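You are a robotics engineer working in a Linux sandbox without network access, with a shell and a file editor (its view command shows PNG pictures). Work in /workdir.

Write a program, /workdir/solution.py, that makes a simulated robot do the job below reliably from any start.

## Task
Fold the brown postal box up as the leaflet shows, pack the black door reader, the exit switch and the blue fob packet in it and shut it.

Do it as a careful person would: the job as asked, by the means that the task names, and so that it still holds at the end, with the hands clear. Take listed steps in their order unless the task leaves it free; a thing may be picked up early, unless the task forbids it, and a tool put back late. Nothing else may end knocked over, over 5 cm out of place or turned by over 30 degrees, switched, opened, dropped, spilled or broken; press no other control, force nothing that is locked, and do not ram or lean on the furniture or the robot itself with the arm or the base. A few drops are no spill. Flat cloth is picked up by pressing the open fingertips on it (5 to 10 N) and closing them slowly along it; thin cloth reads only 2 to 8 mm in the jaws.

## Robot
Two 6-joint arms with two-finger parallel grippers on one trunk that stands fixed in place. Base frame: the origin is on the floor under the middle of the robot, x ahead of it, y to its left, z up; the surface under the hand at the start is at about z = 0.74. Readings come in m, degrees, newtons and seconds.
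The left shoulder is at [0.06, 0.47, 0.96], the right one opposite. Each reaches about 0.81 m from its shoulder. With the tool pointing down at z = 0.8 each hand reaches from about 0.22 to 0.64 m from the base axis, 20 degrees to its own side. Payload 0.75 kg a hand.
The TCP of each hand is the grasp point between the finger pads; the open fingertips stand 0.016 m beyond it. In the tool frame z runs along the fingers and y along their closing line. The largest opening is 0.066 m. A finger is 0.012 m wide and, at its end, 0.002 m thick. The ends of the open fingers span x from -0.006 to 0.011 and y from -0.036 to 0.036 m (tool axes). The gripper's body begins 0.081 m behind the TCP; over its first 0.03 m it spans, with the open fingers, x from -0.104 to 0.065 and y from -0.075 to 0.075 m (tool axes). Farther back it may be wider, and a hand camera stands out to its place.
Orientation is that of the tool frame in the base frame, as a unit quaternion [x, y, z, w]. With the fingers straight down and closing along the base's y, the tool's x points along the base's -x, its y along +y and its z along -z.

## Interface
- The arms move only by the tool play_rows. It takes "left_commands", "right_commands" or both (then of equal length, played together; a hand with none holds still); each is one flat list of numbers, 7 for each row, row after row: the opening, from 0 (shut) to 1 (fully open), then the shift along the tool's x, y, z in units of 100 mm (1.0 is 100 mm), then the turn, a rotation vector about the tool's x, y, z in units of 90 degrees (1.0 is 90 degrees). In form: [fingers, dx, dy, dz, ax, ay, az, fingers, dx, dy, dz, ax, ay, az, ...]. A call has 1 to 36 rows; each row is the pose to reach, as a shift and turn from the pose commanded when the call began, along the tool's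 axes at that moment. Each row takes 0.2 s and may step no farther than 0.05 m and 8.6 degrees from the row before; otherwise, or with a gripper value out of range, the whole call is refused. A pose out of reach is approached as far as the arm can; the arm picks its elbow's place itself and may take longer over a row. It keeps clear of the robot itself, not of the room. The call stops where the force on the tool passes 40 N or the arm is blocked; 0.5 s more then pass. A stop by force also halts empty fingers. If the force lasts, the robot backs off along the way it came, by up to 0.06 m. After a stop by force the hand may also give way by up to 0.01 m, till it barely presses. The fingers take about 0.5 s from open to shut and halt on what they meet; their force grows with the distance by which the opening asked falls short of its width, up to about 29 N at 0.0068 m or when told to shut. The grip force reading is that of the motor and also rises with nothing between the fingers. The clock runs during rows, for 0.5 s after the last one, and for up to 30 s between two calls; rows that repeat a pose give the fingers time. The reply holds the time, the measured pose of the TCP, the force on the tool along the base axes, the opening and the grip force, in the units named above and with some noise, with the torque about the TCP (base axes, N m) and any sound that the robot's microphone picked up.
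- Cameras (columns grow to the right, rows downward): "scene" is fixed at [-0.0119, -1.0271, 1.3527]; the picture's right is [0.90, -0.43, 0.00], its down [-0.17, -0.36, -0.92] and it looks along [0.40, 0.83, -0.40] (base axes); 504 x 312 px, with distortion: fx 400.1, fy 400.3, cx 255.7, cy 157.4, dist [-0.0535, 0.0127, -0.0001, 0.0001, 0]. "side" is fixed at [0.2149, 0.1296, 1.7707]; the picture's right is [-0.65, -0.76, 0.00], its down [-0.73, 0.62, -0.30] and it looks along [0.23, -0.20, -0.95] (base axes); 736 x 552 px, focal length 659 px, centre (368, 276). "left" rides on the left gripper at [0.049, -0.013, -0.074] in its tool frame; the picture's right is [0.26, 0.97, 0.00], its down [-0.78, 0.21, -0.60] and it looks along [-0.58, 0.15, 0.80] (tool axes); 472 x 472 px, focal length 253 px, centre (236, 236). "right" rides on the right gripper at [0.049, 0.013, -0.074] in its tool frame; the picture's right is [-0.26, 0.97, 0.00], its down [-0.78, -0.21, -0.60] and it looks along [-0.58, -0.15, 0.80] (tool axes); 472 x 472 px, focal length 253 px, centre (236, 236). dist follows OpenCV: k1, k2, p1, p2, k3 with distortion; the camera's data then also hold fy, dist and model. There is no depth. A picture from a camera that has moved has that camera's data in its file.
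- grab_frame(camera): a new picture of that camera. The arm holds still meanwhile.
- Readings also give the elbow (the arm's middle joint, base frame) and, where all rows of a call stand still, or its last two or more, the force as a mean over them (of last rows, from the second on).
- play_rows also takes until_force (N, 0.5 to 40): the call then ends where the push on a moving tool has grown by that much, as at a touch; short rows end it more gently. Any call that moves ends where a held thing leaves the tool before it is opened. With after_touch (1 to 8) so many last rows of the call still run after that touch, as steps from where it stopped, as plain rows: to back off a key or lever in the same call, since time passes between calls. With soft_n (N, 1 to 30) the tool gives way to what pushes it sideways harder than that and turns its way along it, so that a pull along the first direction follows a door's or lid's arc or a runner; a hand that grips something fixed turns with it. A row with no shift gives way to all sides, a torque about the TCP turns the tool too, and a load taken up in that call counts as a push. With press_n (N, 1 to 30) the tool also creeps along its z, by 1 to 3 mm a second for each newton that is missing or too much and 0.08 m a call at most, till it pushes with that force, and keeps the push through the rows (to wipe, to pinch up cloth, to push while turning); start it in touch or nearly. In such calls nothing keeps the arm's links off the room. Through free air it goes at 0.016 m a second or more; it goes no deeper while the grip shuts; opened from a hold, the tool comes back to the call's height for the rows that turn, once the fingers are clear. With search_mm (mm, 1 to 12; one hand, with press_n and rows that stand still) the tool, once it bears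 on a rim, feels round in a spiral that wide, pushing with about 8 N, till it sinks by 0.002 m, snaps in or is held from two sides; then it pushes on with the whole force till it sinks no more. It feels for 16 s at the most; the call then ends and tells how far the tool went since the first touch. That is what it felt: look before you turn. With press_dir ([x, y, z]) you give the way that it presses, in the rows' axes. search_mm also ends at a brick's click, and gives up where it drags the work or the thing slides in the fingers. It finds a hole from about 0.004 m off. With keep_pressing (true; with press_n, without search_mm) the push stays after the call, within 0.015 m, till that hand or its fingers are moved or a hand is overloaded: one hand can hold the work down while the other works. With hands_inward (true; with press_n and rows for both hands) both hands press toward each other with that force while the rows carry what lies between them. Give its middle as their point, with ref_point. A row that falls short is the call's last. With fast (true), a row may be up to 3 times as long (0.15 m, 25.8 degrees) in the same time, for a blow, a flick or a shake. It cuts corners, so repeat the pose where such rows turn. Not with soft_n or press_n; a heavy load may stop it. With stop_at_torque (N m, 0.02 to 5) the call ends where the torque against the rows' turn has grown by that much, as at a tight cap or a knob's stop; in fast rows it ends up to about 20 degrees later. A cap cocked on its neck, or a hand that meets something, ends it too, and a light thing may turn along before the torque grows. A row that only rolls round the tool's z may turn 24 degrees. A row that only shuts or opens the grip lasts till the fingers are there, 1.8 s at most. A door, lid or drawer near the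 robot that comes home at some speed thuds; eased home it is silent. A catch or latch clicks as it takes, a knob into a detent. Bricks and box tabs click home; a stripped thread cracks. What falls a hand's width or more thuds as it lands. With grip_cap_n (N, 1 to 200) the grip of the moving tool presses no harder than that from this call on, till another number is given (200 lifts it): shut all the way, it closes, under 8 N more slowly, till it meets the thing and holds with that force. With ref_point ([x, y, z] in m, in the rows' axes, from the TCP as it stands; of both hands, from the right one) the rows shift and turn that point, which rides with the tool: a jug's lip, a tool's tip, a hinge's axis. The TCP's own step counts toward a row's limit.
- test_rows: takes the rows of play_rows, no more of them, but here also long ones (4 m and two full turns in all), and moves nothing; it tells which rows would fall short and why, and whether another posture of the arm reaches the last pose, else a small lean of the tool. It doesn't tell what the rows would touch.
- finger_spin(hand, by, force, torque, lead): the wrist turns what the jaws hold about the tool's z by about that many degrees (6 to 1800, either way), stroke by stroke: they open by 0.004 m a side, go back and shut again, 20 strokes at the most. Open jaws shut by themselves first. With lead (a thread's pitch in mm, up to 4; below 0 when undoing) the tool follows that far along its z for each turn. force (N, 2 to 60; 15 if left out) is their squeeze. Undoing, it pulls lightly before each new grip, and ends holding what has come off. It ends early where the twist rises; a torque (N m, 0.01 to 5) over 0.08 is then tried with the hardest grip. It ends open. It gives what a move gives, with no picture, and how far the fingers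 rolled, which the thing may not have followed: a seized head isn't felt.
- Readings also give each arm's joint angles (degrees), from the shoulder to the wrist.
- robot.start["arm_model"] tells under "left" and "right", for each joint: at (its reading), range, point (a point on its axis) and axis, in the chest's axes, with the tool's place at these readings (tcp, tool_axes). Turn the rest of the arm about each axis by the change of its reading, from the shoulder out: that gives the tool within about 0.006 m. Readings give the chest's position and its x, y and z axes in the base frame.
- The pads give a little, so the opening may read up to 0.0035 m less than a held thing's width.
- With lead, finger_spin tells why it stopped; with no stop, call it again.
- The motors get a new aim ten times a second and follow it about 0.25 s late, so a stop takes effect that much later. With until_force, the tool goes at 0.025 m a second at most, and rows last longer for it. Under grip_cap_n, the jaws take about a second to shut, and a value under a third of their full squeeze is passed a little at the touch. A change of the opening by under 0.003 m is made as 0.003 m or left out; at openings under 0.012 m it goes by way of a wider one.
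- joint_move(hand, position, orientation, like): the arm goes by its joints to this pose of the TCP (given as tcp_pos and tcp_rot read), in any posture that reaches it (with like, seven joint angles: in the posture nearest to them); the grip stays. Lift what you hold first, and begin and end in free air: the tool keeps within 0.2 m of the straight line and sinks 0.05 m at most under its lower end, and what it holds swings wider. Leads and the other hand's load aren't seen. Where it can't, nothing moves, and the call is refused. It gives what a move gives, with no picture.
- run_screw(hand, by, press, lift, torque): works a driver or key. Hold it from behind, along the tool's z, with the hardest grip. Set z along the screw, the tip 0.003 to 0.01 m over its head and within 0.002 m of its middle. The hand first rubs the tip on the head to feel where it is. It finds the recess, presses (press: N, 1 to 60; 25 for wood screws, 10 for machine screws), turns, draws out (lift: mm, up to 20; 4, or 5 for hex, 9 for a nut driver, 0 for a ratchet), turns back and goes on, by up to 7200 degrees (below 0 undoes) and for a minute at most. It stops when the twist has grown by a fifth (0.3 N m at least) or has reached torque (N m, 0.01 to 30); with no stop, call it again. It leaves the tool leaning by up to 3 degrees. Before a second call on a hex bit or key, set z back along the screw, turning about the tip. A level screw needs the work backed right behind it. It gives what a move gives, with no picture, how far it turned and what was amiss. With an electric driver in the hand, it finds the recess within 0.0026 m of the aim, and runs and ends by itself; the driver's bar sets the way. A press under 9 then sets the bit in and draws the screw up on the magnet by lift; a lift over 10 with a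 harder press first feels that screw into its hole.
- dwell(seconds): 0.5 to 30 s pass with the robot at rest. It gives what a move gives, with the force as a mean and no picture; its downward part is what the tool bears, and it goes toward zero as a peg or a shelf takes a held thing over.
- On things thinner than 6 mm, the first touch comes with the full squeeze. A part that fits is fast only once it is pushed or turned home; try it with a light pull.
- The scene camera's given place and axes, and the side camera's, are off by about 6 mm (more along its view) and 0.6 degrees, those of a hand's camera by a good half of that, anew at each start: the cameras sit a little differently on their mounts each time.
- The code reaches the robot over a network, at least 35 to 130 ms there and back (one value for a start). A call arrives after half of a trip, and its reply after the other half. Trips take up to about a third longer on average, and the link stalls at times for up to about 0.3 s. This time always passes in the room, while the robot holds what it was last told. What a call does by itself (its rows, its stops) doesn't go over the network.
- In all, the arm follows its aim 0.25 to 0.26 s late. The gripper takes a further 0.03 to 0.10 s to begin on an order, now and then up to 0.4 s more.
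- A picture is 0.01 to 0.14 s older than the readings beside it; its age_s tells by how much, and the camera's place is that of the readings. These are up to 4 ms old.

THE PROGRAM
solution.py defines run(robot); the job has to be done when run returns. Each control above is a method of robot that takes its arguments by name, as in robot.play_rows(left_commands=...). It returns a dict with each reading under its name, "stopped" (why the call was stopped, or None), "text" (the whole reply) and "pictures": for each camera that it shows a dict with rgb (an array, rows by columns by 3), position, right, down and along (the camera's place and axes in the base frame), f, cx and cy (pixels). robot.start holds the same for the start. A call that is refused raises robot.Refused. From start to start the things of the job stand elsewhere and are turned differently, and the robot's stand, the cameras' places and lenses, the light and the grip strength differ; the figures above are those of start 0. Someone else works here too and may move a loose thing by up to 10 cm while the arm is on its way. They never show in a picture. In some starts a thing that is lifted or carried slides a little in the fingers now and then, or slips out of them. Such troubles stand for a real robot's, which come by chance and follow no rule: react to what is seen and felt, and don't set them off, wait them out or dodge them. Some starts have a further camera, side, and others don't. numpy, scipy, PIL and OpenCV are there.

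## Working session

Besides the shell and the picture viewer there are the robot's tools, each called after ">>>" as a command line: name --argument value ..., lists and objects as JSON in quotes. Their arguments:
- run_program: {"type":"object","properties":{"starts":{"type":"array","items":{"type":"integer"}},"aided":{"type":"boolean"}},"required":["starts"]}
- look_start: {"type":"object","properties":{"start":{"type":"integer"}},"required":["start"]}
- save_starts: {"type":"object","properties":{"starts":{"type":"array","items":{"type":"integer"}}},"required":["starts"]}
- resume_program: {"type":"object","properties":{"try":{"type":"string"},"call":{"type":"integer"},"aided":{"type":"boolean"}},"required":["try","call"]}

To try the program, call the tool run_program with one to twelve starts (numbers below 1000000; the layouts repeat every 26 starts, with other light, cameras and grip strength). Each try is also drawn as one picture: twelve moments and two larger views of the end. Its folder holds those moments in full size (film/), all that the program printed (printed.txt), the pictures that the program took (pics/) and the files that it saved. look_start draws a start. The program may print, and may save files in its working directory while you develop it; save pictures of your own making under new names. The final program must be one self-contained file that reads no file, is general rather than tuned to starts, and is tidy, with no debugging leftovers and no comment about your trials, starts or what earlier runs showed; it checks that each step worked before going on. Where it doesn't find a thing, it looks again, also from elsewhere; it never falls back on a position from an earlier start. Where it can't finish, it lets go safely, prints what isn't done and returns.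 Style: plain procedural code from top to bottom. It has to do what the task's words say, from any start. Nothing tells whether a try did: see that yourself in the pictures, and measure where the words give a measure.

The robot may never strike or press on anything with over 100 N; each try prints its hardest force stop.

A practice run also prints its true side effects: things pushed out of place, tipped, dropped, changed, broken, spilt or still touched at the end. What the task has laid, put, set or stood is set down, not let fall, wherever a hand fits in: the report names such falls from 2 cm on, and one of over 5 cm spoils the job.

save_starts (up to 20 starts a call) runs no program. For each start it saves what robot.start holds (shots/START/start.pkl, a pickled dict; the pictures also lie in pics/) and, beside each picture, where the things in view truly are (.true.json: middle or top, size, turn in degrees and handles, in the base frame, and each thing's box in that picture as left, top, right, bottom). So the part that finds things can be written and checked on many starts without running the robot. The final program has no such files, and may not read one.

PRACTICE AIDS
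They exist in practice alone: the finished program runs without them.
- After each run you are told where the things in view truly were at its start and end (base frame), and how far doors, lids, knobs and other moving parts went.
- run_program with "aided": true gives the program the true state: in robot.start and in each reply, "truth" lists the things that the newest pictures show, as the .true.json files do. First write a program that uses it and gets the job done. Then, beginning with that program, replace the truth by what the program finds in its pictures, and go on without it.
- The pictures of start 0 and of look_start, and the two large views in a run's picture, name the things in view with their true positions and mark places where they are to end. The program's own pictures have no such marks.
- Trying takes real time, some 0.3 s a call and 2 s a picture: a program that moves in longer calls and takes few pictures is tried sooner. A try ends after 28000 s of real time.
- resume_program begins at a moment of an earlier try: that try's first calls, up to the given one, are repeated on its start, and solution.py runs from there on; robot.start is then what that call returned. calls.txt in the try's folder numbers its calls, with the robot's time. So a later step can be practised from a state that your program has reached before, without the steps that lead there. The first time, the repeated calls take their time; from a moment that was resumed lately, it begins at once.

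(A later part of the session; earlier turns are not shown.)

>>> run_program --starts '[52,53,55,57,60,62]' --aided true

```text
start 52: the program ran to its end; ended at 188 s after 111 calls; force stops 0; side effects: none; picture: runs/059_start52/film.png
truly, at the start (base frame, m): brown postal box middle [0.5, 0.2, 0.741], turned -180.0 degrees; black door reader middle [0.563, -0.262, 0.757], turned -89.0 degrees; brown postal box inside top [0.5, 0.198, 0.743], turned -180.0 degrees; exit switch middle [0.478, -0.264, 0.757], turned -89.0 degrees; blue fob packet middle [0.395, -0.266, 0.756], turned -89.0 degrees; brown postal box right back ear middle [0.385, 0.094, 0.741], turned to 0.0 degrees (shut 90.0, open 0.0); brown postal box right lid wing middle [0.395, -0.01, 0.741], turned to 0.0 degrees (shut 90.0, open 0.0); brown postal box right side middle [0.384, 0.2, 0.741], turned to 0.0 degrees (shut 90.0, open 0.0); brown postal box lid flap middle [0.5, -0.103, 0.741], turned to 0.0 degrees (shut 90.0, open 0.0); brown postal box back wall middle [0.5, 0.094, 0.741], turned to -0.0 degrees (shut 90.0, open 0.0); order board middle [0.473, -0.264, 0.744], turned -89.0 degrees; brown postal box lid middle [0.5, -0.007, 0.741], turned to 0.0 degrees (shut 90.0, open 0.0); brown postal box right front ear middle [0.384, 0.307, 0.741], turned to -0.0 degrees (shut 90.0, open 0.0); brown postal box front wall middle [0.5, 0.305, 0.741], turned to -0.0 degrees (shut 90.0, open 0.0); brown postal box left back ear middle [0.615, 0.094, 0.741], turned to 0.0 degrees (shut 90.0, open 0.0); brown postal box left lid wing middle [0.605, -0.01, 0.741], turned to 0.0 degrees (shut 90.0, open 0.0)
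truly, at the end (base frame, m): brown postal box middle [0.382, 0.208, 0.742], turned 179.0 degrees; black door reader middle [0.563, -0.262, 0.757], turned -89.0 degrees; brown postal box inside top [0.382, 0.206, 0.743], turned 179.0 degrees; exit switch middle [0.478, -0.264, 0.757], turned -89.0 degrees; blue fob packet middle [0.395, -0.266, 0.756], turned -89.0 degrees; brown postal box right front ear middle [0.268, 0.317, 0.742], turned to 0.0 degrees (shut 90.0, open 0.0); brown postal box right side middle [0.266, 0.21, 0.742], turned to 0.0 degrees (shut 90.0, open 0.0); brown postal box front wall middle [0.384, 0.313, 0.742], turned to 0.0 degrees (shut 90.0, open 0.0); brown postal box wall top middle [0.384, 0.341, 0.742], turned to 0.0 degrees (shut 90.0, open 0.0); brown postal box inner wall middle [0.385, 0.368, 0.742], turned to 0.0 degrees (shut 90.0, open 0.0); brown postal box right back ear middle [0.264, 0.105, 0.742], turned to 0.0 degrees (shut 90.0, open 0.0); brown postal box left front ear middle [0.499, 0.313, 0.742], turned to 0.0 degrees (shut 90.0, open 0.0); brown postal box back wall middle [0.38, 0.102, 0.742], turned to -0.0 degrees (shut 90.0, open 0.0); brown postal box left side middle [0.497, 0.206, 0.742], turned to 0.0 degrees (shut 90.0, open 0.0); order board middle [0.473, -0.264, 0.744], turned -89.0 degrees; brown postal box left back ear middle [0.495, 0.1, 0.742], turned to 0.0 degrees (shut 90.0, open 0.0)
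truly, parts that move: brown postal box right back ear turns from 90 (shut) to 0 (open) degrees: 0 at the start, 0 to 0 on the way, 0 at the end; brown postal box right lid wing turns from 90 (shut) to 0 (open) degrees: 0 at the start, 0 to 0.1 on the way, 0.1 at the end; brown postal box right side turns from 90 (shut) to 0 (open) degrees: 0 at the start, 0 to 0 on the way, 0 at the end; brown postal box lid flap turns from 90 (shut) to 0 (open) degrees: 0 at the start, 0 to 0 on the way, 0 at the end; brown postal box back wall turns from 90 (shut) to 0 (open) degrees: -0 at the start, -0 to -0 on the way, -0 at the end; brown postal box lid turns from 90 (shut) to 0 (open) degrees: 0 at the start, 0 to 0 on the way, 0 at the end; brown postal box right front ear turns from 90 (shut) to 0 (open) degrees: -0 at the start, -0 to -0 on the way, 0 at the end; brown postal box front wall turns from 90 (shut) to 0 (open) degrees: -0 at the start, -0 to -0 on the way, 0 at the end
EXC

start 53: the program ran to its end; ended at 1163 s after 565 calls; force stops 2, the hardest at 47 N; side effects: none; picture: runs/059_start53/film.png
truly, at the start (base frame, m): brown postal box middle [0.35, 0.15, 0.741], turned -180.0 degrees; black door reader middle [0.336, -0.398, 0.757], turned 177.0 degrees; brown postal box inside top [0.35, 0.148, 0.743], turned -180.0 degrees; exit switch middle [0.34, -0.313, 0.757], turned 177.0 degrees; blue fob packet middle [0.344, -0.23, 0.756], turned 177.0 degrees; brown postal box back wall middle [0.35, 0.044, 0.741], turned to -0.0 degrees (shut 90.0, open 0.0); brown postal box right side middle [0.234, 0.15, 0.741], turned to 0.0 degrees (shut 90.0, open 0.0); brown postal box right back ear middle [0.235, 0.044, 0.741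], turned to 0.0 degrees (shut 90.0, open 0.0); order board middle [0.34, -0.308, 0.744], turned 177.0 degrees; brown postal box left side middle [0.466, 0.15, 0.741], turned to 0.0 degrees (shut 90.0, open 0.0); brown postal box left back ear middle [0.465, 0.044, 0.741], turned to 0.0 degrees (shut 90.0, open 0.0); brown postal box front wall middle [0.35, 0.255, 0.741], turned to -0.0 degrees (shut 90.0, open 0.0); brown postal box lid middle [0.35, -0.057, 0.741], turned to 0.0 degrees (shut 90.0, open 0.0); brown postal box wall top middle [0.35, 0.283, 0.741], turned to -0.0 degrees (shut 90.0, open 0.0); brown postal box right lid wing middle [0.245, -0.06, 0.741], turned to 0.0 degrees (shut 90.0, open 0.0); brown postal box right front ear middle [0.234, 0.257, 0.741], turned to -0.0 degrees (shut 90.0, open 0.0)
truly, at the end (base frame, m): brown postal box middle [0.386, 0.057, 0.741], turned -180.0 degrees; black door reader middle [0.385, 0.013, 0.752], turned -179.0 degrees; brown postal box inside top [0.386, 0.056, 0.743], turned -180.0 degrees; exit switch middle [0.419, 0.08, 0.752], turned -91.0 degrees; blue fob packet middle [0.357, 0.085, 0.751], turned -89.0 degrees; order board middle [0.341, -0.308, 0.744], turned 177.0 degrees; brown postal box wall top middle [0.385, 0.136, 0.79], turned to 88.3 degrees (shut 90.0, open 0.0); brown postal box right front ear middle [0.323, 0.135, 0.766], turned to 89.6 degrees (shut 90.0, open 0.0); brown postal box front wall middle [0.385, 0.139, 0.766], turned to 89.4 degrees (shut 90.0, open 0.0); brown postal box inner wall middle [0.386, 0.132, 0.766], turned to 90.9 degrees (shut 90.0, open 0.0); brown postal box lid flap middle [0.386, 0.127, 0.763], turned to 84.8 degrees (shut 90.0, open 0.0); brown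 postal box lid middle [0.386, 0.05, 0.786], turned to 94.9 degrees (shut 90.0, open 0.0); brown postal box right side middle [0.295, 0.057, 0.766], turned to 90.0 degrees (shut 90.0, open 0.0); brown postal box right lid wing middle [0.299, 0.052, 0.768], turned to 90.8 degrees (shut 90.0, open 0.0); brown postal box back wall middle [0.387, -0.025, 0.766], turned to 87.6 degrees (shut 90.0, open 0.0); brown postal box right back ear middle [0.322, -0.022, 0.765], turned to 89.4 degrees (shut 90.0, open 0.0)
truly, parts that move: brown postal box back wall turns from 90 (shut) to 0 (open) degrees: -0 at the start, -0.1 to 90.5 on the way, 87.6 at the end; brown postal box right side turns from 90 (shut) to 0 (open) degrees: 0 at the start, 0 to 158.7 on the way, 90 at the end; brown postal box right back ear turns from 90 (shut) to 0 (open) degrees: 0 at the start, -71.7 to 154.5 on the way, 89.4 at the end; brown postal box left side turns from 90 (shut) to 0 (open) degrees: 0 at the start, 0 to 159.7 on the way, 90 at the end; brown postal box left back ear turns from 90 (shut) to 0 (open) degrees: 0 at the start, -74.6 to 151.8 on the way, 89.4 at the end; brown postal box front wall turns from 90 (shut) to 0 (open) degrees: -0 at the start, -0.3 to 90.6 on the way, 89.4 at the end; brown postal box lid turns from 90 (shut) to 0 (open) degrees: 0 at the start, -0.9 to 95 on the way, 94.9 at the end; brown postal box wall top turns from 90 (shut) to 0 (open) degrees: -0 at the start, -0 to 97.8 on the way, 88.3 at the end

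start 55: the program ran to its end; ended at 191 s after 111 calls; force stops 0; side effects: none; picture: runs/059_start55/film.png
truly, at the start (base frame, m): brown postal box middle [0.45, 0.05, 0.741], turned -180.0 degrees; black door reader middle [0.522, -0.401, 0.757], turned -90.0 degrees; brown postal box inside top [0.45, 0.048, 0.743], turned -180.0 degrees; exit switch middle [0.437, -0.401, 0.757], turned -90.0 degrees; blue fob packet middle [0.354, -0.4, 0.756], turned -90.0 degrees; order board middle [0.432, -0.401, 0.744], turned -90.0 degrees; brown postal box right side middle [0.334, 0.05, 0.741], turned to 0.0 degrees (shut 90.0, open 0.0); brown postal box lid flap middle [0.45, -0.253, 0.741], turned to 0.0 degrees (shut 90.0, open 0.0); brown postal box right back ear middle [0.335, -0.056, 0.741], turned to 0.0 degrees (shut 90.0, open 0.0); brown postal box right front ear middle [0.334, 0.157, 0.741], turned to -0.0 degrees (shut 90.0, open 0.0); brown postal box back wall middle [0.45, -0.056, 0.741], turned to -0.0 degrees (shut 90.0, open 0.0); brown postal box lid middle [0.45, -0.157, 0.741], turned to 0.0 degrees (shut 90.0, open 0.0); brown postal box right lid wing middle [0.345, -0.16, 0.741], turned to 0.0 degrees (shut 90.0, open 0.0); brown postal box front wall middle [0.45, 0.155, 0.741], turned to -0.0 degrees (shut 90.0, open 0.0); brown postal box wall top middle [0.45, 0.183, 0.741], turned to -0.0 degrees (shut 90.0, open 0.0); brown postal box left lid wing middle [0.555, -0.16, 0.741], turned to 0.0 degrees (shut 90.0, open 0.0)
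truly, at the end (base frame, m): brown postal box middle [0.387, 0.208, 0.742], turned 179.0 degrees; black door reader middle [0.522, -0.401, 0.757], turned -90.0 degrees; brown postal box inside top [0.387, 0.206, 0.743], turned 179.0 degrees; exit switch middle [0.437, -0.401, 0.757], turned -90.0 degrees; blue fob packet middle [0.354, -0.4, 0.756], turned -90.0 degrees; brown postal box right front ear middle [0.272, 0.317, 0.742], turned to 0.0 degrees (shut 90.0, open 0.0); brown postal box right side middle [0.271, 0.209, 0.742], turned to 0.0 degrees (shut 90.0, open 0.0); brown postal box front wall middle [0.388, 0.314, 0.742], turned to 0.0 degrees (shut 90.0, open 0.0); brown postal box wall top middle [0.388, 0.341, 0.742], turned to 0.0 degrees (shut 90.0, open 0.0); brown postal box inner wall middle [0.388, 0.368, 0.742], turned to -0.0 degrees (shut 90.0, open 0.0); brown postal box right back ear middle [0.27, 0.104, 0.742], turned to 0.0 degrees (shut 90.0, open 0.0); brown postal box left front ear middle [0.503, 0.314, 0.742], turned to 0.0 degrees (shut 90.0, open 0.0); brown postal box back wall middle [0.385, 0.102, 0.742], turned to -0.0 degrees (shut 90.0, open 0.0); brown postal box left side middle [0.502, 0.207, 0.742], turned to 0.0 degrees (shut 90.0, open 0.0); order board middle [0.432, -0.401, 0.744], turned -90.0 degrees; brown postal box left back ear middle [0.501, 0.102, 0.742], turned to 0.1 degrees (shut 90.0, open 0.0)
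truly, parts that move: brown postal box right side turns from 90 (shut) to 0 (open) degrees: 0 at the start, 0 to 0 on the way, 0 at the end; brown postal box lid flap turns from 90 (shut) to 0 (open) degrees: 0 at the start, 0 to 0 on the way, 0 at the end; brown postal box right back ear turns from 90 (shut) to 0 (open) degrees: 0 at the start, 0 to 0 on the way, 0 at the end; brown postal box right front ear turns from 90 (shut) to 0 (open) degrees: -0 at the start, -0 to -0 on the way, 0 at the end; brown postal box back wall turns from 90 (shut) to 0 (open) degrees: -0 at the start, -0 to -0 on the way, -0 at the end; brown postal box lid turns from 90 (shut) to 0 (open) degrees: 0 at the start, 0 to 0 on the way, 0 at the end; brown postal box right lid wing turns from 90 (shut) to 0 (open) degrees: 0 at the start, 0 to 0.1 on the way, 0.1 at the end; brown postal box front wall turns from 90 (shut) to 0 (open) degrees: -0 at the start, -0 to -0 on the way, 0 at the end
EXC

start 57: the program ran to its end; ended at 547 s after 273 calls; force stops 0; side effects: kitbox is still touched; picture: runs/059_start57/film.png
truly, at the start (base frame, m): brown postal box middle [0.35, 0.15, 0.741], turned -180.0 degrees; black door reader middle [0.241, -0.305, 0.757], turned 81.0 degrees; brown postal box inside top [0.35, 0.148, 0.743], turned -180.0 degrees; exit switch middle [0.325, -0.318, 0.757], turned 81.0 degrees; blue fob packet middle [0.407, -0.33, 0.756], turned 81.0 degrees; order board middle [0.33, -0.318, 0.744], turned 81.0 degrees; brown postal box back wall middle [0.35, 0.044, 0.741], turned to -0.0 degrees (shut 90.0, open 0.0); brown postal box lid flap middle [0.35, -0.153, 0.741], turned to 0.0 degrees (shut 90.0, open 0.0);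 brown postal box lid middle [0.35, -0.057, 0.741], turned to 0.0 degrees (shut 90.0, open 0.0); brown postal box left back ear middle [0.465, 0.044, 0.741], turned to 0.0 degrees (shut 90.0, open 0.0); brown postal box right back ear middle [0.235, 0.044, 0.741], turned to 0.0 degrees (shut 90.0, open 0.0); brown postal box left lid wing middle [0.455, -0.06, 0.741], turned to 0.0 degrees (shut 90.0, open 0.0); brown postal box right lid wing middle [0.245, -0.06, 0.741], turned to 0.0 degrees (shut 90.0, open 0.0); brown postal box left side middle [0.466, 0.15, 0.741], turned to 0.0 degrees (shut 90.0, open 0.0); brown postal box right side middle [0.234, 0.15, 0.741], turned to 0.0 degrees (shut 90.0, open 0.0); brown postal box front wall middle [0.35, 0.255, 0.741], turned to -0.0 degrees (shut 90.0, open 0.0)
truly, at the end (base frame, m): brown postal box middle [0.399, 0.201, 0.741], turned 179.0 degrees; black door reader middle [0.241, -0.305, 0.757], turned 81.0 degrees; brown postal box inside top [0.399, 0.2, 0.743], turned 179.0 degrees; exit switch middle [0.325, -0.318, 0.757], turned 81.0 degrees; blue fob packet middle [0.407, -0.33, 0.756], turned 81.0 degrees; brown postal box back wall middle [0.397, 0.095, 0.742], turned to 0.0 degrees (shut 90.0, open 0.0); brown postal box left back ear middle [0.463, 0.122, 0.767], turned to 89.9 degrees (shut 90.0, open 0.0); brown postal box right back ear middle [0.332, 0.125, 0.766], turned to 90.9 degrees (shut 90.0, open 0.0); brown postal box left side middle [0.492, 0.2, 0.766], turned to 86.4 degrees (shut 90.0, open 0.0); brown postal box right side middle [0.307, 0.203, 0.766], turned to 88.1 degrees (shut 90.0, open 0.0); brown postal box lid middle [0.395, -0.005, 0.742], turned to -0.0 degrees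 (shut 90.0, open 0.0); brown postal box left front ear middle [0.464, 0.278, 0.767], turned to 90.6 degrees (shut 90.0, open 0.0); brown postal box right front ear middle [0.337, 0.28, 0.766], turned to 91.3 degrees (shut 90.0, open 0.0); brown postal box front wall middle [0.401, 0.306, 0.748], turned to 15.2 degrees (shut 90.0, open 0.0); brown postal box left lid wing middle [0.5, -0.01, 0.742], turned to 0.0 degrees (shut 90.0, open 0.0); brown postal box right lid wing middle [0.29, -0.006, 0.742], turned to 0.3 degrees (shut 90.0, open 0.0)
truly, parts that move: brown postal box back wall turns from 90 (shut) to 0 (open) degrees: -0 at the start, -0.3 to 0.2 on the way, 0 at the end; brown postal box lid flap turns from 90 (shut) to 0 (open) degrees: 0 at the start, 0 to 0.1 on the way, 0.1 at the end; brown postal box lid turns from 90 (shut) to 0 (open) degrees: 0 at the start, -0.1 to 0.4 on the way, -0 at the end; brown postal box left back ear turns from 90 (shut) to 0 (open) degrees: 0 at the start, -73.4 to 152.7 on the way, 89.9 at the end; brown postal box right back ear turns from 90 (shut) to 0 (open) degrees: 0 at the start, -68.4 to 154.3 on the way, 90.9 at the end; brown postal box left lid wing turns from 90 (shut) to 0 (open) degrees: 0 at the start, 0 to 0 on the way, 0 at the end; brown postal box right lid wing turns from 90 (shut) to 0 (open) degrees: 0 at the start, 0 to 0.4 on the way, 0.3 at the end; brown postal box left side turns from 90 (shut) to 0 (open) degrees: 0 at the start, 0 to 159.3 on the way, 86.4 at the end
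EXC

start 60: the program ran to its end; ended at 1146 s after 552 calls; force stops 1, the hardest at 45 N; side effects: none; picture: runs/059_start60/film.png
truly, at the start (base frame, m): brown postal box middle [0.35, 0.05, 0.741], turned -180.0 degrees; black door reader middle [0.425, -0.371, 0.757], turned -84.0 degrees; brown postal box inside top [0.35, 0.048, 0.743], turned -180.0 degrees; exit switch middle [0.341, -0.38, 0.757], turned -84.0 degrees; blue fob packet middle [0.258, -0.389, 0.756], turned -84.0 degrees; order board middle [0.336, -0.381, 0.744], turned -84.0 degrees; brown postal box lid flap middle [0.35, -0.253, 0.741], turned to 0.0 degrees (shut 90.0, open 0.0); brown postal box right back ear middle [0.235, -0.056, 0.741], turned to 0.0 degrees (shut 90.0, open 0.0); brown postal box right side middle [0.234, 0.05, 0.741], turned to 0.0 degrees (shut 90.0, open 0.0); brown postal box back wall middle [0.35, -0.056, 0.741], turned to -0.0 degrees (shut 90.0, open 0.0); brown postal box right lid wing middle [0.245, -0.16, 0.741], turned to 0.0 degrees (shut 90.0, open 0.0); brown postal box lid middle [0.35, -0.157, 0.741], turned to 0.0 degrees (shut 90.0, open 0.0); brown postal box right front ear middle [0.234, 0.157, 0.741], turned to -0.0 degrees (shut 90.0, open 0.0); brown postal box front wall middle [0.35, 0.155, 0.741], turned to -0.0 degrees (shut 90.0, open 0.0); brown postal box left back ear middle [0.465, -0.056, 0.741], turned to 0.0 degrees (shut 90.0, open 0.0); brown postal box left side middle [0.466, 0.05, 0.741], turned to 0.0 degrees (shut 90.0, open 0.0)
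truly, at the end (base frame, m): brown postal box middle [0.385, 0.091, 0.741], turned -152.0 degrees; black door reader middle [0.4, 0.062, 0.752], turned -154.0 degrees; brown postal box inside top [0.386, 0.089, 0.743], turned -152.0 degrees; exit switch middle [0.403, 0.13, 0.752], turned -62.0 degrees; blue fob packet middle [0.352, 0.102, 0.751], turned -64.0 degrees; order board middle [0.336, -0.381, 0.744], turned -84.0 degrees; brown postal box wall top middle [0.348, 0.16, 0.789], turned to 93.8 degrees (shut 90.0, open 0.0); brown postal box left front ear middle [0.403, 0.189, 0.765], turned to 89.6 degrees (shut 90.0, open 0.0); brown postal box front wall middle [0.347, 0.163, 0.766], turned to 89.4 degrees (shut 90.0, open 0.0); brown postal box inner wall middle [0.35, 0.157, 0.765], turned to 85.3 degrees (shut 90.0, open 0.0); brown postal box right front ear middle [0.293, 0.131, 0.766], turned to 89.6 degrees (shut 90.0, open 0.0); brown postal box right lid wing middle [0.346, -0.025, 0.856], turned to 84.8 degrees (shut 90.0, open 0.0); brown postal box left side middle [0.466, 0.133, 0.766], turned to 90.4 degrees (shut 90.0, open 0.0); brown postal box lid flap middle [0.42, 0.024, 0.936], turned to 68.5 degrees (shut 90.0, open 0.0); brown postal box lid middle [0.433, 0.0, 0.855], turned to 45.3 degrees (shut 90.0, open 0.0); brown postal box left lid wing middle [0.499, 0.055, 0.856], turned to 98.2 degrees (shut 90.0, open 0.0)
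truly, parts that move: brown postal box lid flap turns from 90 (shut) to 0 (open) degrees: 0 at the start, 0 to 126.9 on the way, 68.5 at the end; brown postal box right back ear turns from 90 (shut) to 0 (open) degrees: 0 at the start, -71 to 154 on the way, 90.7 at the end; brown postal box right side turns from 90 (shut) to 0 (open) degrees: 0 at the start, 0 to 158.5 on the way, 89.7 at the end; brown postal box back wall turns from 90 (shut) to 0 (open) degrees: -0 at the start, -0.3 to 91 on the way, 51.4 at the end; brown postal box right lid wing turns from 90 (shut) to 0 (open) degrees: 0 at the start, 0 to 158.6 on the way, 84.8 at the end; brown postal box lid turns from 90 (shut) to 0 (open) degrees: 0 at the start, -0.8 to 89.2 on the way, 45.3 at the end; brown postal box right front ear turns from 90 (shut) to 0 (open) degrees: -0 at the start, -71.1 to 150.9 on the way, 89.6 at the end; brown postal box front wall turns from 90 (shut) to 0 (open) degrees: -0 at the start, -0.3 to 90.6 on the way, 89.4 at the end
EXC

start 62: the program ran to its end; ended at 180 s after 111 calls; force stops 0; side effects: none; picture: runs/059_start62/film.png
truly, at the start (base frame, m): brown postal box middle [0.45, 0.15, 0.741], turned -180.0 degrees; black door reader middle [0.536, -0.307, 0.757], turned -96.0 degrees; brown postal box inside top [0.45, 0.148, 0.743], turned -180.0 degrees; exit switch middle [0.452, -0.298, 0.757], turned -96.0 degrees; blue fob packet middle [0.369, -0.289, 0.756], turned -96.0 degrees; order board middle [0.447, -0.297, 0.744], turned -96.0 degrees; brown postal box right side middle [0.334, 0.15, 0.741], turned to 0.0 degrees (shut 90.0, open 0.0); brown postal box right back ear middle [0.335, 0.044, 0.741],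 turned to 0.0 degrees (shut 90.0, open 0.0); brown postal box lid flap middle [0.45, -0.153, 0.741], turned to 0.0 degrees (shut 90.0, open 0.0); brown postal box back wall middle [0.45, 0.044, 0.741], turned to -0.0 degrees (shut 90.0, open 0.0); brown postal box right front ear middle [0.334, 0.257, 0.741], turned to -0.0 degrees (shut 90.0, open 0.0); brown postal box right lid wing middle [0.345, -0.06, 0.741], turned to 0.0 degrees (shut 90.0, open 0.0); brown postal box front wall middle [0.45, 0.255, 0.741], turned to -0.0 degrees (shut 90.0, open 0.0); brown postal box wall top middle [0.45, 0.283, 0.741], turned to -0.0 degrees (shut 90.0, open 0.0); brown postal box lid middle [0.45, -0.057, 0.741], turned to 0.0 degrees (shut 90.0, open 0.0); brown postal box inner wall middle [0.45, 0.31, 0.741], turned to 0.0 degrees (shut 90.0, open 0.0)
truly, at the end (base frame, m): brown postal box middle [0.38, 0.208, 0.742], turned -180.0 degrees; black door reader middle [0.536, -0.307, 0.757], turned -96.0 degrees; brown postal box inside top [0.38, 0.206, 0.743], turned -180.0 degrees; exit switch middle [0.452, -0.298, 0.757], turned -96.0 degrees; blue fob packet middle [0.369, -0.289, 0.756], turned -96.0 degrees; brown postal box right front ear middle [0.264, 0.315, 0.742], turned to 0.0 degrees (shut 90.0, open 0.0); brown postal box right side middle [0.265, 0.207, 0.742], turned to 0.0 degrees (shut 90.0, open 0.0); brown postal box front wall middle [0.38, 0.314, 0.742], turned to 0.0 degrees (shut 90.0, open 0.0); brown postal box wall top middle [0.38, 0.341, 0.742], turned to -0.0 degrees (shut 90.0, open 0.0); brown postal box inner wall middle [0.379, 0.368, 0.742], turned to -0.0 degrees (shut 90.0, open 0.0); brown postal box right back ear middle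 [0.265, 0.102, 0.742], turned to 0.0 degrees (shut 90.0, open 0.0); brown postal box left front ear middle [0.495, 0.316, 0.742], turned to 0.0 degrees (shut 90.0, open 0.0); brown postal box back wall middle [0.381, 0.102, 0.742], turned to -0.0 degrees (shut 90.0, open 0.0); brown postal box left side middle [0.496, 0.208, 0.742], turned to 0.0 degrees (shut 90.0, open 0.0); order board middle [0.447, -0.297, 0.744], turned -96.0 degrees; brown postal box left back ear middle [0.496, 0.103, 0.742], turned to 0.0 degrees (shut 90.0, open 0.0)
truly, parts that move: brown postal box right side turns from 90 (shut) to 0 (open) degrees: 0 at the start, 0 to 0 on the way, 0 at the end; brown postal box right back ear turns from 90 (shut) to 0 (open) degrees: 0 at the start, 0 to 0 on the way, 0 at the end; brown postal box lid flap turns from 90 (shut) to 0 (open) degrees: 0 at the start, 0 to 0 on the way, 0 at the end; brown postal box back wall turns from 90 (shut) to 0 (open) degrees: -0 at the start, -0 to -0 on the way, -0 at the end; brown postal box right front ear turns from 90 (shut) to 0 (open) degrees: -0 at the start, -0 to -0 on the way, 0 at the end; brown postal box right lid wing turns from 90 (shut) to 0 (open) degrees: 0 at the start, 0 to 0.1 on the way, 0.1 at the end; brown postal box front wall turns from 90 (shut) to 0 (open) degrees: -0 at the start, -0 to -0 on the way, 0 at the end; brown postal box wall top turns from 90 (shut) to 0 (open) degrees: -0 at the start, -0 to -0 on the way, -0 at the end
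EXC
```

```bash
cd /workdir; for s in 52 55 62; do echo == $s; tail -n 22 runs/059_start$s/out.txt | cut -c1-200; done
```

```text
== 52
[26] see l [400 207  -1] err [-0.1  1.5  0. ] q 216 0.98  
[34] see l [382 207  -1] err [ 0.2  1.4 -0. ] q 218 1.00  
[47] cal 82/214/0.2 82/62/1.5 82/179/1.4 43/19/1.3 [382.9 207.4   0.2] off [ 1.3 -0.3  1.2]
[47] AGAIN lay the blank out
[66] cal 82/212/0.2 82/62/1.6 82/253/1.3 81/88/1.2 [384.1 205.   -0.1] off [ 2.4 -2.7  0.8]
[79] cal 82/212/0.2 82/63/0.4 82/182/0.6 45/18/0.7 [382.6 208.2  -0.2] off [1.  0.5 0.8]
[79] AGAIN lay the blank out
[98] cal 82/209/0.2 82/62/1.6 81/254/1.3 81/85/1.2 [383.7 203.8   0.1] off [ 2.  -4.   1.1]
[111] cal 82/211/0.2 82/62/1.6 82/166/1.4 43/18/1.4 [383.  207.6   0.1] off [ 1.4 -0.1  1.2]
[111] AGAIN lay the blank out
[111] Traceback (most recent call last):
  File "solution.py", line 1430, in run
    main(L)
    ~~~~^^^
  File "solution.py", line 1437, in main
    steps_from(0)
    ~~~~~~~~~~^^^
  File "solution.py", line 1423, in steps_from
    else: raise Trouble(name)
          ^^^^^^^^^^^^^^^^^^^
<run_path>.Trouble: lay the blank out

== 55
[26] see l [401 196  -1] err [1.5 0.  0.1] q 212 0.95  
[34] see l [384 207   0] err [ 1.9  0.2 -0. ] q 176 0.90  
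[47] cal 82/229/0.1 82/92/0.7 82/174/0.6 46/91/2.1 [378.3 204.3  -0.9] off [-8.4 -3.9 -0.3]
[47] AGAIN lay the blank out
[66] cal 82/226/0.1 82/90/0.7 81/305/0.6 82/93/0.6 [383.  208.4  -0.3] off [-3.5  0.3  0.3]
[79] cal 82/225/0.1 82/93/0.7 82/175/0.6 45/87/2.3 [378.1 204.6  -0.9] off [-8.5 -3.5 -0.3]
[79] AGAIN lay the blank out
[98] cal 82/225/0.1 82/93/0.7 82/299/0.5 82/94/0.7 [382.8 207.5  -0.3] off [-3.7 -0.6  0.4]
[111] cal 82/230/0.1 82/93/0.6 82/170/0.6 46/105/2.3 [378.  204.4  -0.9] off [-8.6 -3.7 -0.4]
[111] AGAIN lay the blank out
[111] Traceback (most recent call last):
  File "solution.py", line 1430, in run
    main(L)
    ~~~~^^^
  File "solution.py", line 1437, in main
    steps_from(0)
    ~~~~~~~~~~^^^
  File "solution.py", line 1423, in steps_from
    else: raise Trouble(name)
          ^^^^^^^^^^^^^^^^^^^
<run_path>.Trouble: lay the blank out

== 62
[26] see l [396 204  -1] err [-0.2 -1.4 -0. ] q 217 0.99  
[34] see l [382 208  -1] err [-0.7 -1.2 -0.1] q 190 0.96  
[47] cal 81/229/0.1 82/92/0.8 82/174/0.7 43/83/2.1 [380.1 202.4  -0.2] off [-0.3 -5.3 -0.6]
[47] AGAIN lay the blank out
[66] cal 81/227/0.1 82/92/0.8 80/295/0.7 82/91/0.6 [381.7 206.6  -0.6] off [ 1.4 -1.2 -1. ]
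[79] cal 81/235/0.1 82/90/0.8 82/168/0.7 45/80/2.2 [379.7 202.4  -0.4] off [-0.7 -5.3 -0.7]
[79] AGAIN lay the blank out
[98] cal 82/226/0.2 81/90/0.7 79/297/0.5 82/92/0.5 [381.8 206.1  -0.5] off [ 1.5 -1.7 -0.8]
[111] cal 81/230/0.1 82/90/0.7 82/175/0.6 42/94/2.1 [380.1 202.1  -0.4] off [-0.3 -5.6 -0.7]
[111] AGAIN lay the blank out
[111] Traceback (most recent call last):
  File "solution.py", line 1430, in run
    main(L)
    ~~~~^^^
  File "solution.py", line 1437, in main
    steps_from(0)
    ~~~~~~~~~~^^^
  File "solution.py", line 1423, in steps_from
    else: raise Trouble(name)
          ^^^^^^^^^^^^^^^^^^^
<run_path>.Trouble: lay the blank out
```

View /workdir/runs/059_start53/film.png

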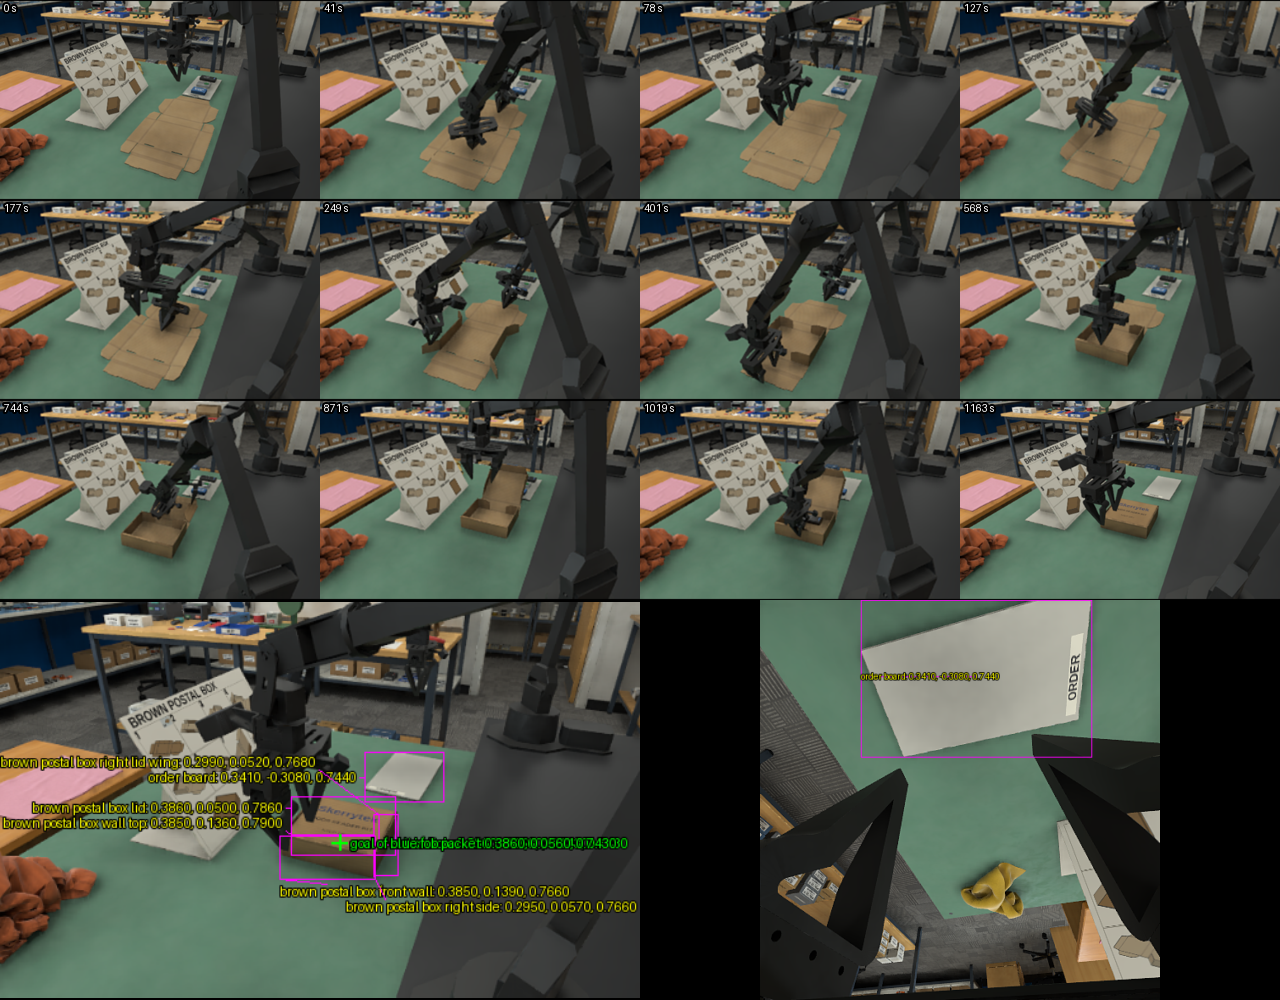

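```bash
cd /workdir; cut -c1-190 runs/059_start53/out.txt
```

```text
[18] cal 82/261/0.2 82/89/0.5 81/336/0.4 76/93/0.5 [343.7 145.9   0.7] off [-6.4 -4.   0.7]
[26] see l [385 205   0] err [1.1 0.1 0.1] q 207 1.00  
[59] cal 82/267/0.2 82/92/0.5 82/158/0.5 80/126/0.5 82/106/0.7 79/332/0.6 82/93/0.6 82/197/0.6 76/238/0.7 82/145/0.7 [382.5 207.9  -0.3] off [-8.2 -0.2  0.3]
[59] MARK s0 t=101
[77] see l [371 209   0] err [0.1 1.2 0. ] fs=19(15) q 435 1.00  
[94] see l [381 206  -1] err [-0.5  1.3 -0. ] ns=13(16) q 546 0.94  
[114]    held -12.5 35.0 14.6 | 53.5 33.8 14.7 | F 5 -1 13 g 0.0 [159.7] -3 -1 1  
[118] see l [377 206   0] err [-0.3  1.2 -0.3] fs=95(95) ffe=-42(-42) fbe=-35(-42) q 163 0.98  
[130]    held -53.4 36.4 16.3 | 12.6 37.8 16.0 | F -2 0 11 g 0.0 [158.7] 2 -1 1  
[134] see l [379 206   0] err [-0.1  1.1  0. ] ns=95(94) nfe=-39(-40) nbe=-35(-40) q 295 0.96  
[135] MARK s1 t=239
[145]    held 79.2 36.8 22.0 | 74.3 38.6 22.0 | F -3 3 4 g 3.5 [154.5, 82.4] 1 2 2  
[150] see l [382 210   0] err [0.2 0.8 0.1] fs=95(87) ffe=88(91) q 242 0.99  
[156]    held -80.1 49.8 22.7 | -75.2 51.5 22.7 | F 2 -2 0 g 2.6 [150.2, 85.7] -1 -1 2  
[161] see l [380 212   0] err [-0.7  2.4 -0.1] nfe=88(88) q 320 0.91  
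[167]    held -75.2 -49.9 23.3 | -79.3 -48.4 23.3 | F 2 -2 -2 g 2.3 [154.5, 84.7] 1 -2 2  
[171] see l [380 212   0] err [-0.5  2.6 -0.1] nbe=88(91) q 324 0.90  
[177]    held 72.6 -40.3 21.0 | 77.9 -38.5 21.1 | F -3 0 2 g 4.0 [151.8, 83.9] 2 -2 3  
[182] see l [385 214  -1] err [ 0.5  2.5 -0.2] fbe=88(90) q 225 0.93  
[183] MARK s2 t=390
[203] see l [388 207  -1] err [ 0.3  1.4 -0.2] iw=15(19) q 257 0.89  
[215]    held -0.3 6.5 92.7 | 0.5 72.5 93.3 | F -2 2 1 g 0.1 [80.5] 2 1 1 ('gap', 7) 
[219] see l [391 209   0] err [0.8 0.8 0.2] fw=44(45) iw=25(21) ns=95(87) q 160 0.92  
[219] MARK s3 t=468
[223]    roll -6.8 56.8 40.7 | -6.5 80.9 26.9 | F -1 2 7 g 2.5 [89.3, 88.2, 33.6, 89.5, 90.1] 0 -2 1  
[224]    roll -1.6 46.3 12.5 | -1.5 81.4 12.4 | F -3 3 5 g 2.5 [90.5, 97.8, 46.9, 90.0, 90.0] 0 -2 1  
[225]    roll -1.6 66.1 12.2 | -1.6 81.7 12.1 | F 2 -2 1 g 18.6 [88.9, 75.8, 93.9, 90.0, 89.6] 0 -2 1  
[227]    drag -2.0 67.1 12.0 | -2.0 81.7 11.9 | F 3 -1 14 g 12.4 [89.1, 73.6, 97.8, 90.0, 89.6] -1 -2 1  
[228]    drag -2.0 67.1 11.9 | -2.0 81.7 11.8 | F 4 -3 18 g 12.2 [89.1, 73.5, 98.1, 90.0, 89.6] -1 -2 1  
[229]    drag -2.0 66.9 10.9 | -2.0 81.5 10.8 | F 5 -5 21 g 12.1 [89.1, 73.3, 98.4, 90.0, 89.6] -1 -2 1  
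[230]    drag -3.2 66.7 8.0 | -3.2 81.5 7.9 | F 6 -5 21 g 12.8 [89.1, 73.1, 98.9, 90.0, 89.6] -1 -2 1  
[237] see l [389 211   0] err [-0.4  3.3 -0.1] fw=54(52) wt=90(53) iw=90(63) q 251 0.88  
[240] see l [389 210   0] err [-0.2  2.5 -0.1] fw=53(52) q 289 1.00  
[240] AGAIN roll the front wall over
[246]    roll -7.8 62.1 38.3 | -8.1 84.7 25.5 | F 0 1 4 g 1.7 [84.6, 65.2, 72.7, 90.0, 89.3] 2 0 1  
[247]    roll -2.9 48.4 10.3 | -3.0 84.3 10.4 | F -2 3 4 g 1.6 [86.0, 66.5, 78.1, 90.0, 89.4] 2 0 1  
[248]    roll -3.2 74.5 9.9 | -3.2 82.8 9.9 | F 2 0 0 g 20.7 [90.0, 70.4, 109.7, 90.0, 89.6] 2 0 2  
[250]    drag -3.3 74.2 9.5 | -3.3 82.8 9.5 | F 2 -1 7 g 13.5 [90.0, 70.8, 109.3, 90.0, 89.6] 2 0 1  
[251]    drag -3.0 74.1 9.0 | -3.1 82.7 9.0 | F 4 -2 15 g 13.5 [89.7, 76.2, 104.1, 90.0, 89.6] 2 0 1  
[252] heard click, click
[252]    drag -3.5 74.1 7.3 | -3.5 82.9 7.3 | F 5 -4 19 g 13.2 [89.6, 80.7, 99.8, 90.0, 89.6] 2 0 1  
[253]    drag -4.3 74.0 4.7 | -4.3 82.8 4.7 | F 6 -3 19 g 14.1 [89.6, 80.7, 99.8, 90.0, 89.6] 2 0 1  
[260] see l [390 211   0] err [-0.4  1.9  0.1] fw=90(90) wt=90(80) iw=90(99) q 251 1.00  
[266]    seat -0.3 77.0 50.7 | -0.3 77.0 50.7 | F 3 0 21 g 19.8 [89.5, 94.9, 84.8] 0 -2 2  
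[267] MARK s4 t=573
[276] see l [387 171   0] err [-0.1  1.9 -0.1] q 239 1.00  
[296] see r [386 170  -1] err [ 0.2 -0.7 -0.1] fw=17(15) q 523 1.00  
[313] see r [387 172   0] err [-0.5 -0.8 -0.1] nw=8(15) q 639 0.98  
[329] see r [389 178   0] err [-0.4 -0.1 -0.1] lf=13(14) nw=8(15) q 426 1.00  
[329] MARK bent t=697
[347]    held 55.4 -235.2 23.6 | -9.9 -235.6 23.6 | F -2 -3 3 g 0.1 [139.7] 2 -3 2  
[351] see r [389 175   0] err [-1.5  0.1  0.2] fw=98(99) nw=9(15) q 139 1.00  
[362]    held 9.3 -230.7 12.2 | -54.0 -249.4 12.6 | F -2 -1 4 g 0.1 [160.3] 1 -1 2  
[366] see r [389 174   1] err [-1.7 -0.3  0.1] nw=101(96) q 134 1.00  
[376]    held 30.4 -265.2 30.6 | 29.5 -201.5 48.0 | F -1 -4 1 g 0.0 [121.5] 1 0 2  
[380] see r [389 174   1] err [-1.7 -0.6  0.1] lf=73(71) nw=101(96) q 124 1.00  
[381] MARK s5 t=793
[389]    lid up -82.0 -156.2 95.7 | -84.3 -156.2 95.7 | F -4 -7 -1 g 9.8 [None, 7.3, 90.9, None] 2 1 1  
[395] see r [391 176   1] err [ 0.6  1.4 -0.2] bw=14(14) q 163 0.95  
[398]    upright 1.9 -59.9 179.9 | 2.4 -13.0 226.4 | F -4 -6 -1 g 0.5 [90.0, 10.0, None, None, 71.0] 0 -2 1  
[406] see l [391 175   2] err [ 0.1  1.6 -0.1] bw=41 q 281 0.95  
[406] MARK s6 t=853
[413] see l [378  56   0] err [ 0.3  1.4 -0. ] nw=101(91) q 295 1.00  
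[417] good dr [ 330. -399.  748.] err [-1. -0. -0.] 0 q 0.73
[420] good dr [ 324. -397.  748.] err [-7.  2. -0.] 1 q 0.91
[424] good dr [ 324. -397.  748.] err [-6.  2. -0.] 0 q 0.89
[425]    lowered -60.4 -479.9 14.6 | -57.8 -423.1 14.2 | F -2 0 2 g 0.2  0 -1 1  
[426] STOP stopped in row 4 (right hand): the force on the tool passed its limit at 47 N (the readings are from after the
[426]    touched -58.0 -480.1 8.9 | -56.0 -423.5 8.1 | F -1 -1 5 g 0.0  0 -1 1  
[428]    gripped -60.9 -478.5 18.8 | -58.5 -435.2 17.6 | F 0 0 0 g 12.3  0 -1 1  
[433] good dr [383.  10. 799.] err [2. 3. 1.] 0 q 0.67
[433]    carried -5.9 -69.5 69.3 | -5.8 -26.1 68.9 | F 0 2 -1 g 11.8  0 -1 1  
[435]    set down -10.1 -65.8 12.5 | -10.3 -22.4 12.8 | F -1 -3 13 g 11.5  0 -1 1  
[440] good dr [377.  12. 743.] err [ 0.  2. -0.] 0 q 0.71
[440] packed door reader seen [ -1. -44.   1.] true [ -1. -45.  12.] (-179.0, 0)
[440] MARK s7 t=918
[444] good es [ 333. -315.  748.] err [-2. -1. -0.] 1 q 0.78
[447] good es [ 329. -313.  748.] err [-5.  1. -0.] 2 q 0.93
[450] good es [ 329. -313.  748.] err [-6.  1. -0.] 1 q 0.93
[451]    lowered -56.6 -396.7 15.8 | -54.8 -339.8 16.1 | F -1 -1 1 g 0.0  0 -1 1  
[452]    touched -55.3 -396.7 7.0 | -52.5 -338.6 7.6 | F -17 -5 27 g 2.7  0 -1 1  
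[454]    gripped -55.0 -390.4 13.9 | -53.5 -347.0 14.2 | F 1 1 1 g 11.8  0 -1 1  
[457] AGAIN pack the exit switch
[461] good es [ 314. -313.  748.] err [-1. -0. -0.] -1 q 0.76
[464] good es [ 310. -311.  748.] err [-5.  2. -0.] 1 q 0.94
[466] good es [ 309. -311.  748.] err [-5.  2. -0.] 1 q 0.92
[467]    lowered -74.3 -394.3 13.3 | -74.3 -337.1 13.5 | F -1 -1 1 g 0.0  0 -1 1  
[468] STOP stopped in row 4 (right hand): the force on the tool passed its limit at 47 N (the readings are from after the
[468]    touched -73.5 -394.6 7.6 | -72.6 -337.4 8.1 | F -1 1 6 g 0.0  0 -1 1  
[470]    gripped -73.5 -384.9 14.0 | -73.5 -341.5 14.6 | F 0 1 0 g 11.8  0 -1 1  
[475] good es [409.  76. 800.] err [ 2. -1. -0.] 1 q 0.87
[475]    carried 52.7 14.1 66.3 | 9.3 14.0 66.4 | F 4 5 -2 g 12.3  0 -1 1  
[477]    set down 55.4 13.6 9.1 | 12.0 13.9 9.1 | F -2 -3 6 g 12.8  0 -1 1  
[482] good es [411.  76. 743.] err [ 0. -1. -0.] 1 q 0.96
[482] packed exit switch seen [33. 20. 90.] true [33. 22. 12.] (-91.0, 0)
[482] MARK s8 t=996
[486] good fp None err False False q 0.47
[489] good fp [ 337. -231.  748.] err [-1. -0.  1.] 0 q 0.95
[499] see l [381 108   0] err [ 0.5  2.  -0.2] q 276 0.96  
[503] good fp [ 334. -229.  748.] err [-4.  1.  1.] 0 q 0.93
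[507] good fp [ 334. -229.  748.] err [-4.  1.  1.] 1 q 0.92
[508]    lowered -55.9 -365.1 13.9 | -54.0 -308.4 13.7 | F -1 -1 2 g 0.1  -1 -2 1  
[509]    touched -54.3 -362.6 7.4 | -52.4 -308.0 7.4 | F -15 -9 24 g 0.1  -1 -2 1  
[511]    gripped -52.2 -357.8 13.4 | -50.8 -314.2 13.6 | F 0 1 1 g 11.2  -1 -2 1  
[521] see l [379  56   1] err [ 0.6  1.3 -0.1] nw=101(91) q 286 1.00  
[526] good fp [346.  70. 799.] err [ 0. -4.  4.] 2 q 0.76
[526]    carried -10.6 13.1 64.8 | -54.3 13.1 65.0 | F 3 5 -2 g 11.6  0 -2 1  
[528]    set down -6.8 22.3 11.5 | -50.5 22.3 11.2 | F -2 -5 11 g 11.4  0 -1 1  
[533] good fp [350.  82. 743.] err [ 0. -1.  1.] 0 q 0.92
[533] packed fob packet seen [-29.  27. -90.] true [-29.  28.  11.] (-89.0, 0)
[533] MARK s9 t=1088
[537] see l [379  56   1] err [ 1.   0.9 -0.1] nw=101(91) q 289 1.00  
[546]    over 36.9 -19.7 95.3 | 36.9 -19.7 95.3 | F -2 -1 2 g 18.4 [90.5, 54.0, 90.8, 98.7, 70.9] -1 -2 1  
[552]    tuck -36.3 17.1 85.2 | -35.5 81.8 72.8 | F -1 3 2 g 0.6 [90.3, 71.4, 90.8, None, 74.2] -1 -2 1  
[553]    tuck -36.3 7.1 76.5 | -35.4 72.0 64.4 | F -2 5 2 g 1.1 [90.3, 74.4, 90.8, None, 94.3] -1 -1 1  
[554]    tuck -35.2 4.0 69.9 | -34.7 68.9 57.7 | F 0 4 2 g 0.7 [89.7, 78.9, 90.8, None, 99.7] -1 -1 1  
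[555]    tuck -35.7 3.0 64.6 | -35.2 67.8 52.0 | F 0 1 3 g 0.4 [90.0, 81.6, 90.8, None, 104.1] -1 -1 1  
[558]    pressed -36.2 25.2 47.3 | -35.3 90.7 47.6 | F -1 2 16 g 0.1 [87.6, 94.9, 90.8, None, 84.8] -1 1 1  
[564] see l [379  58   1] err [ 0.4  1.3 -0.1] l=91(95) nw=101(91) q 208 1.00  
[565] MARK s10 t=1163
```

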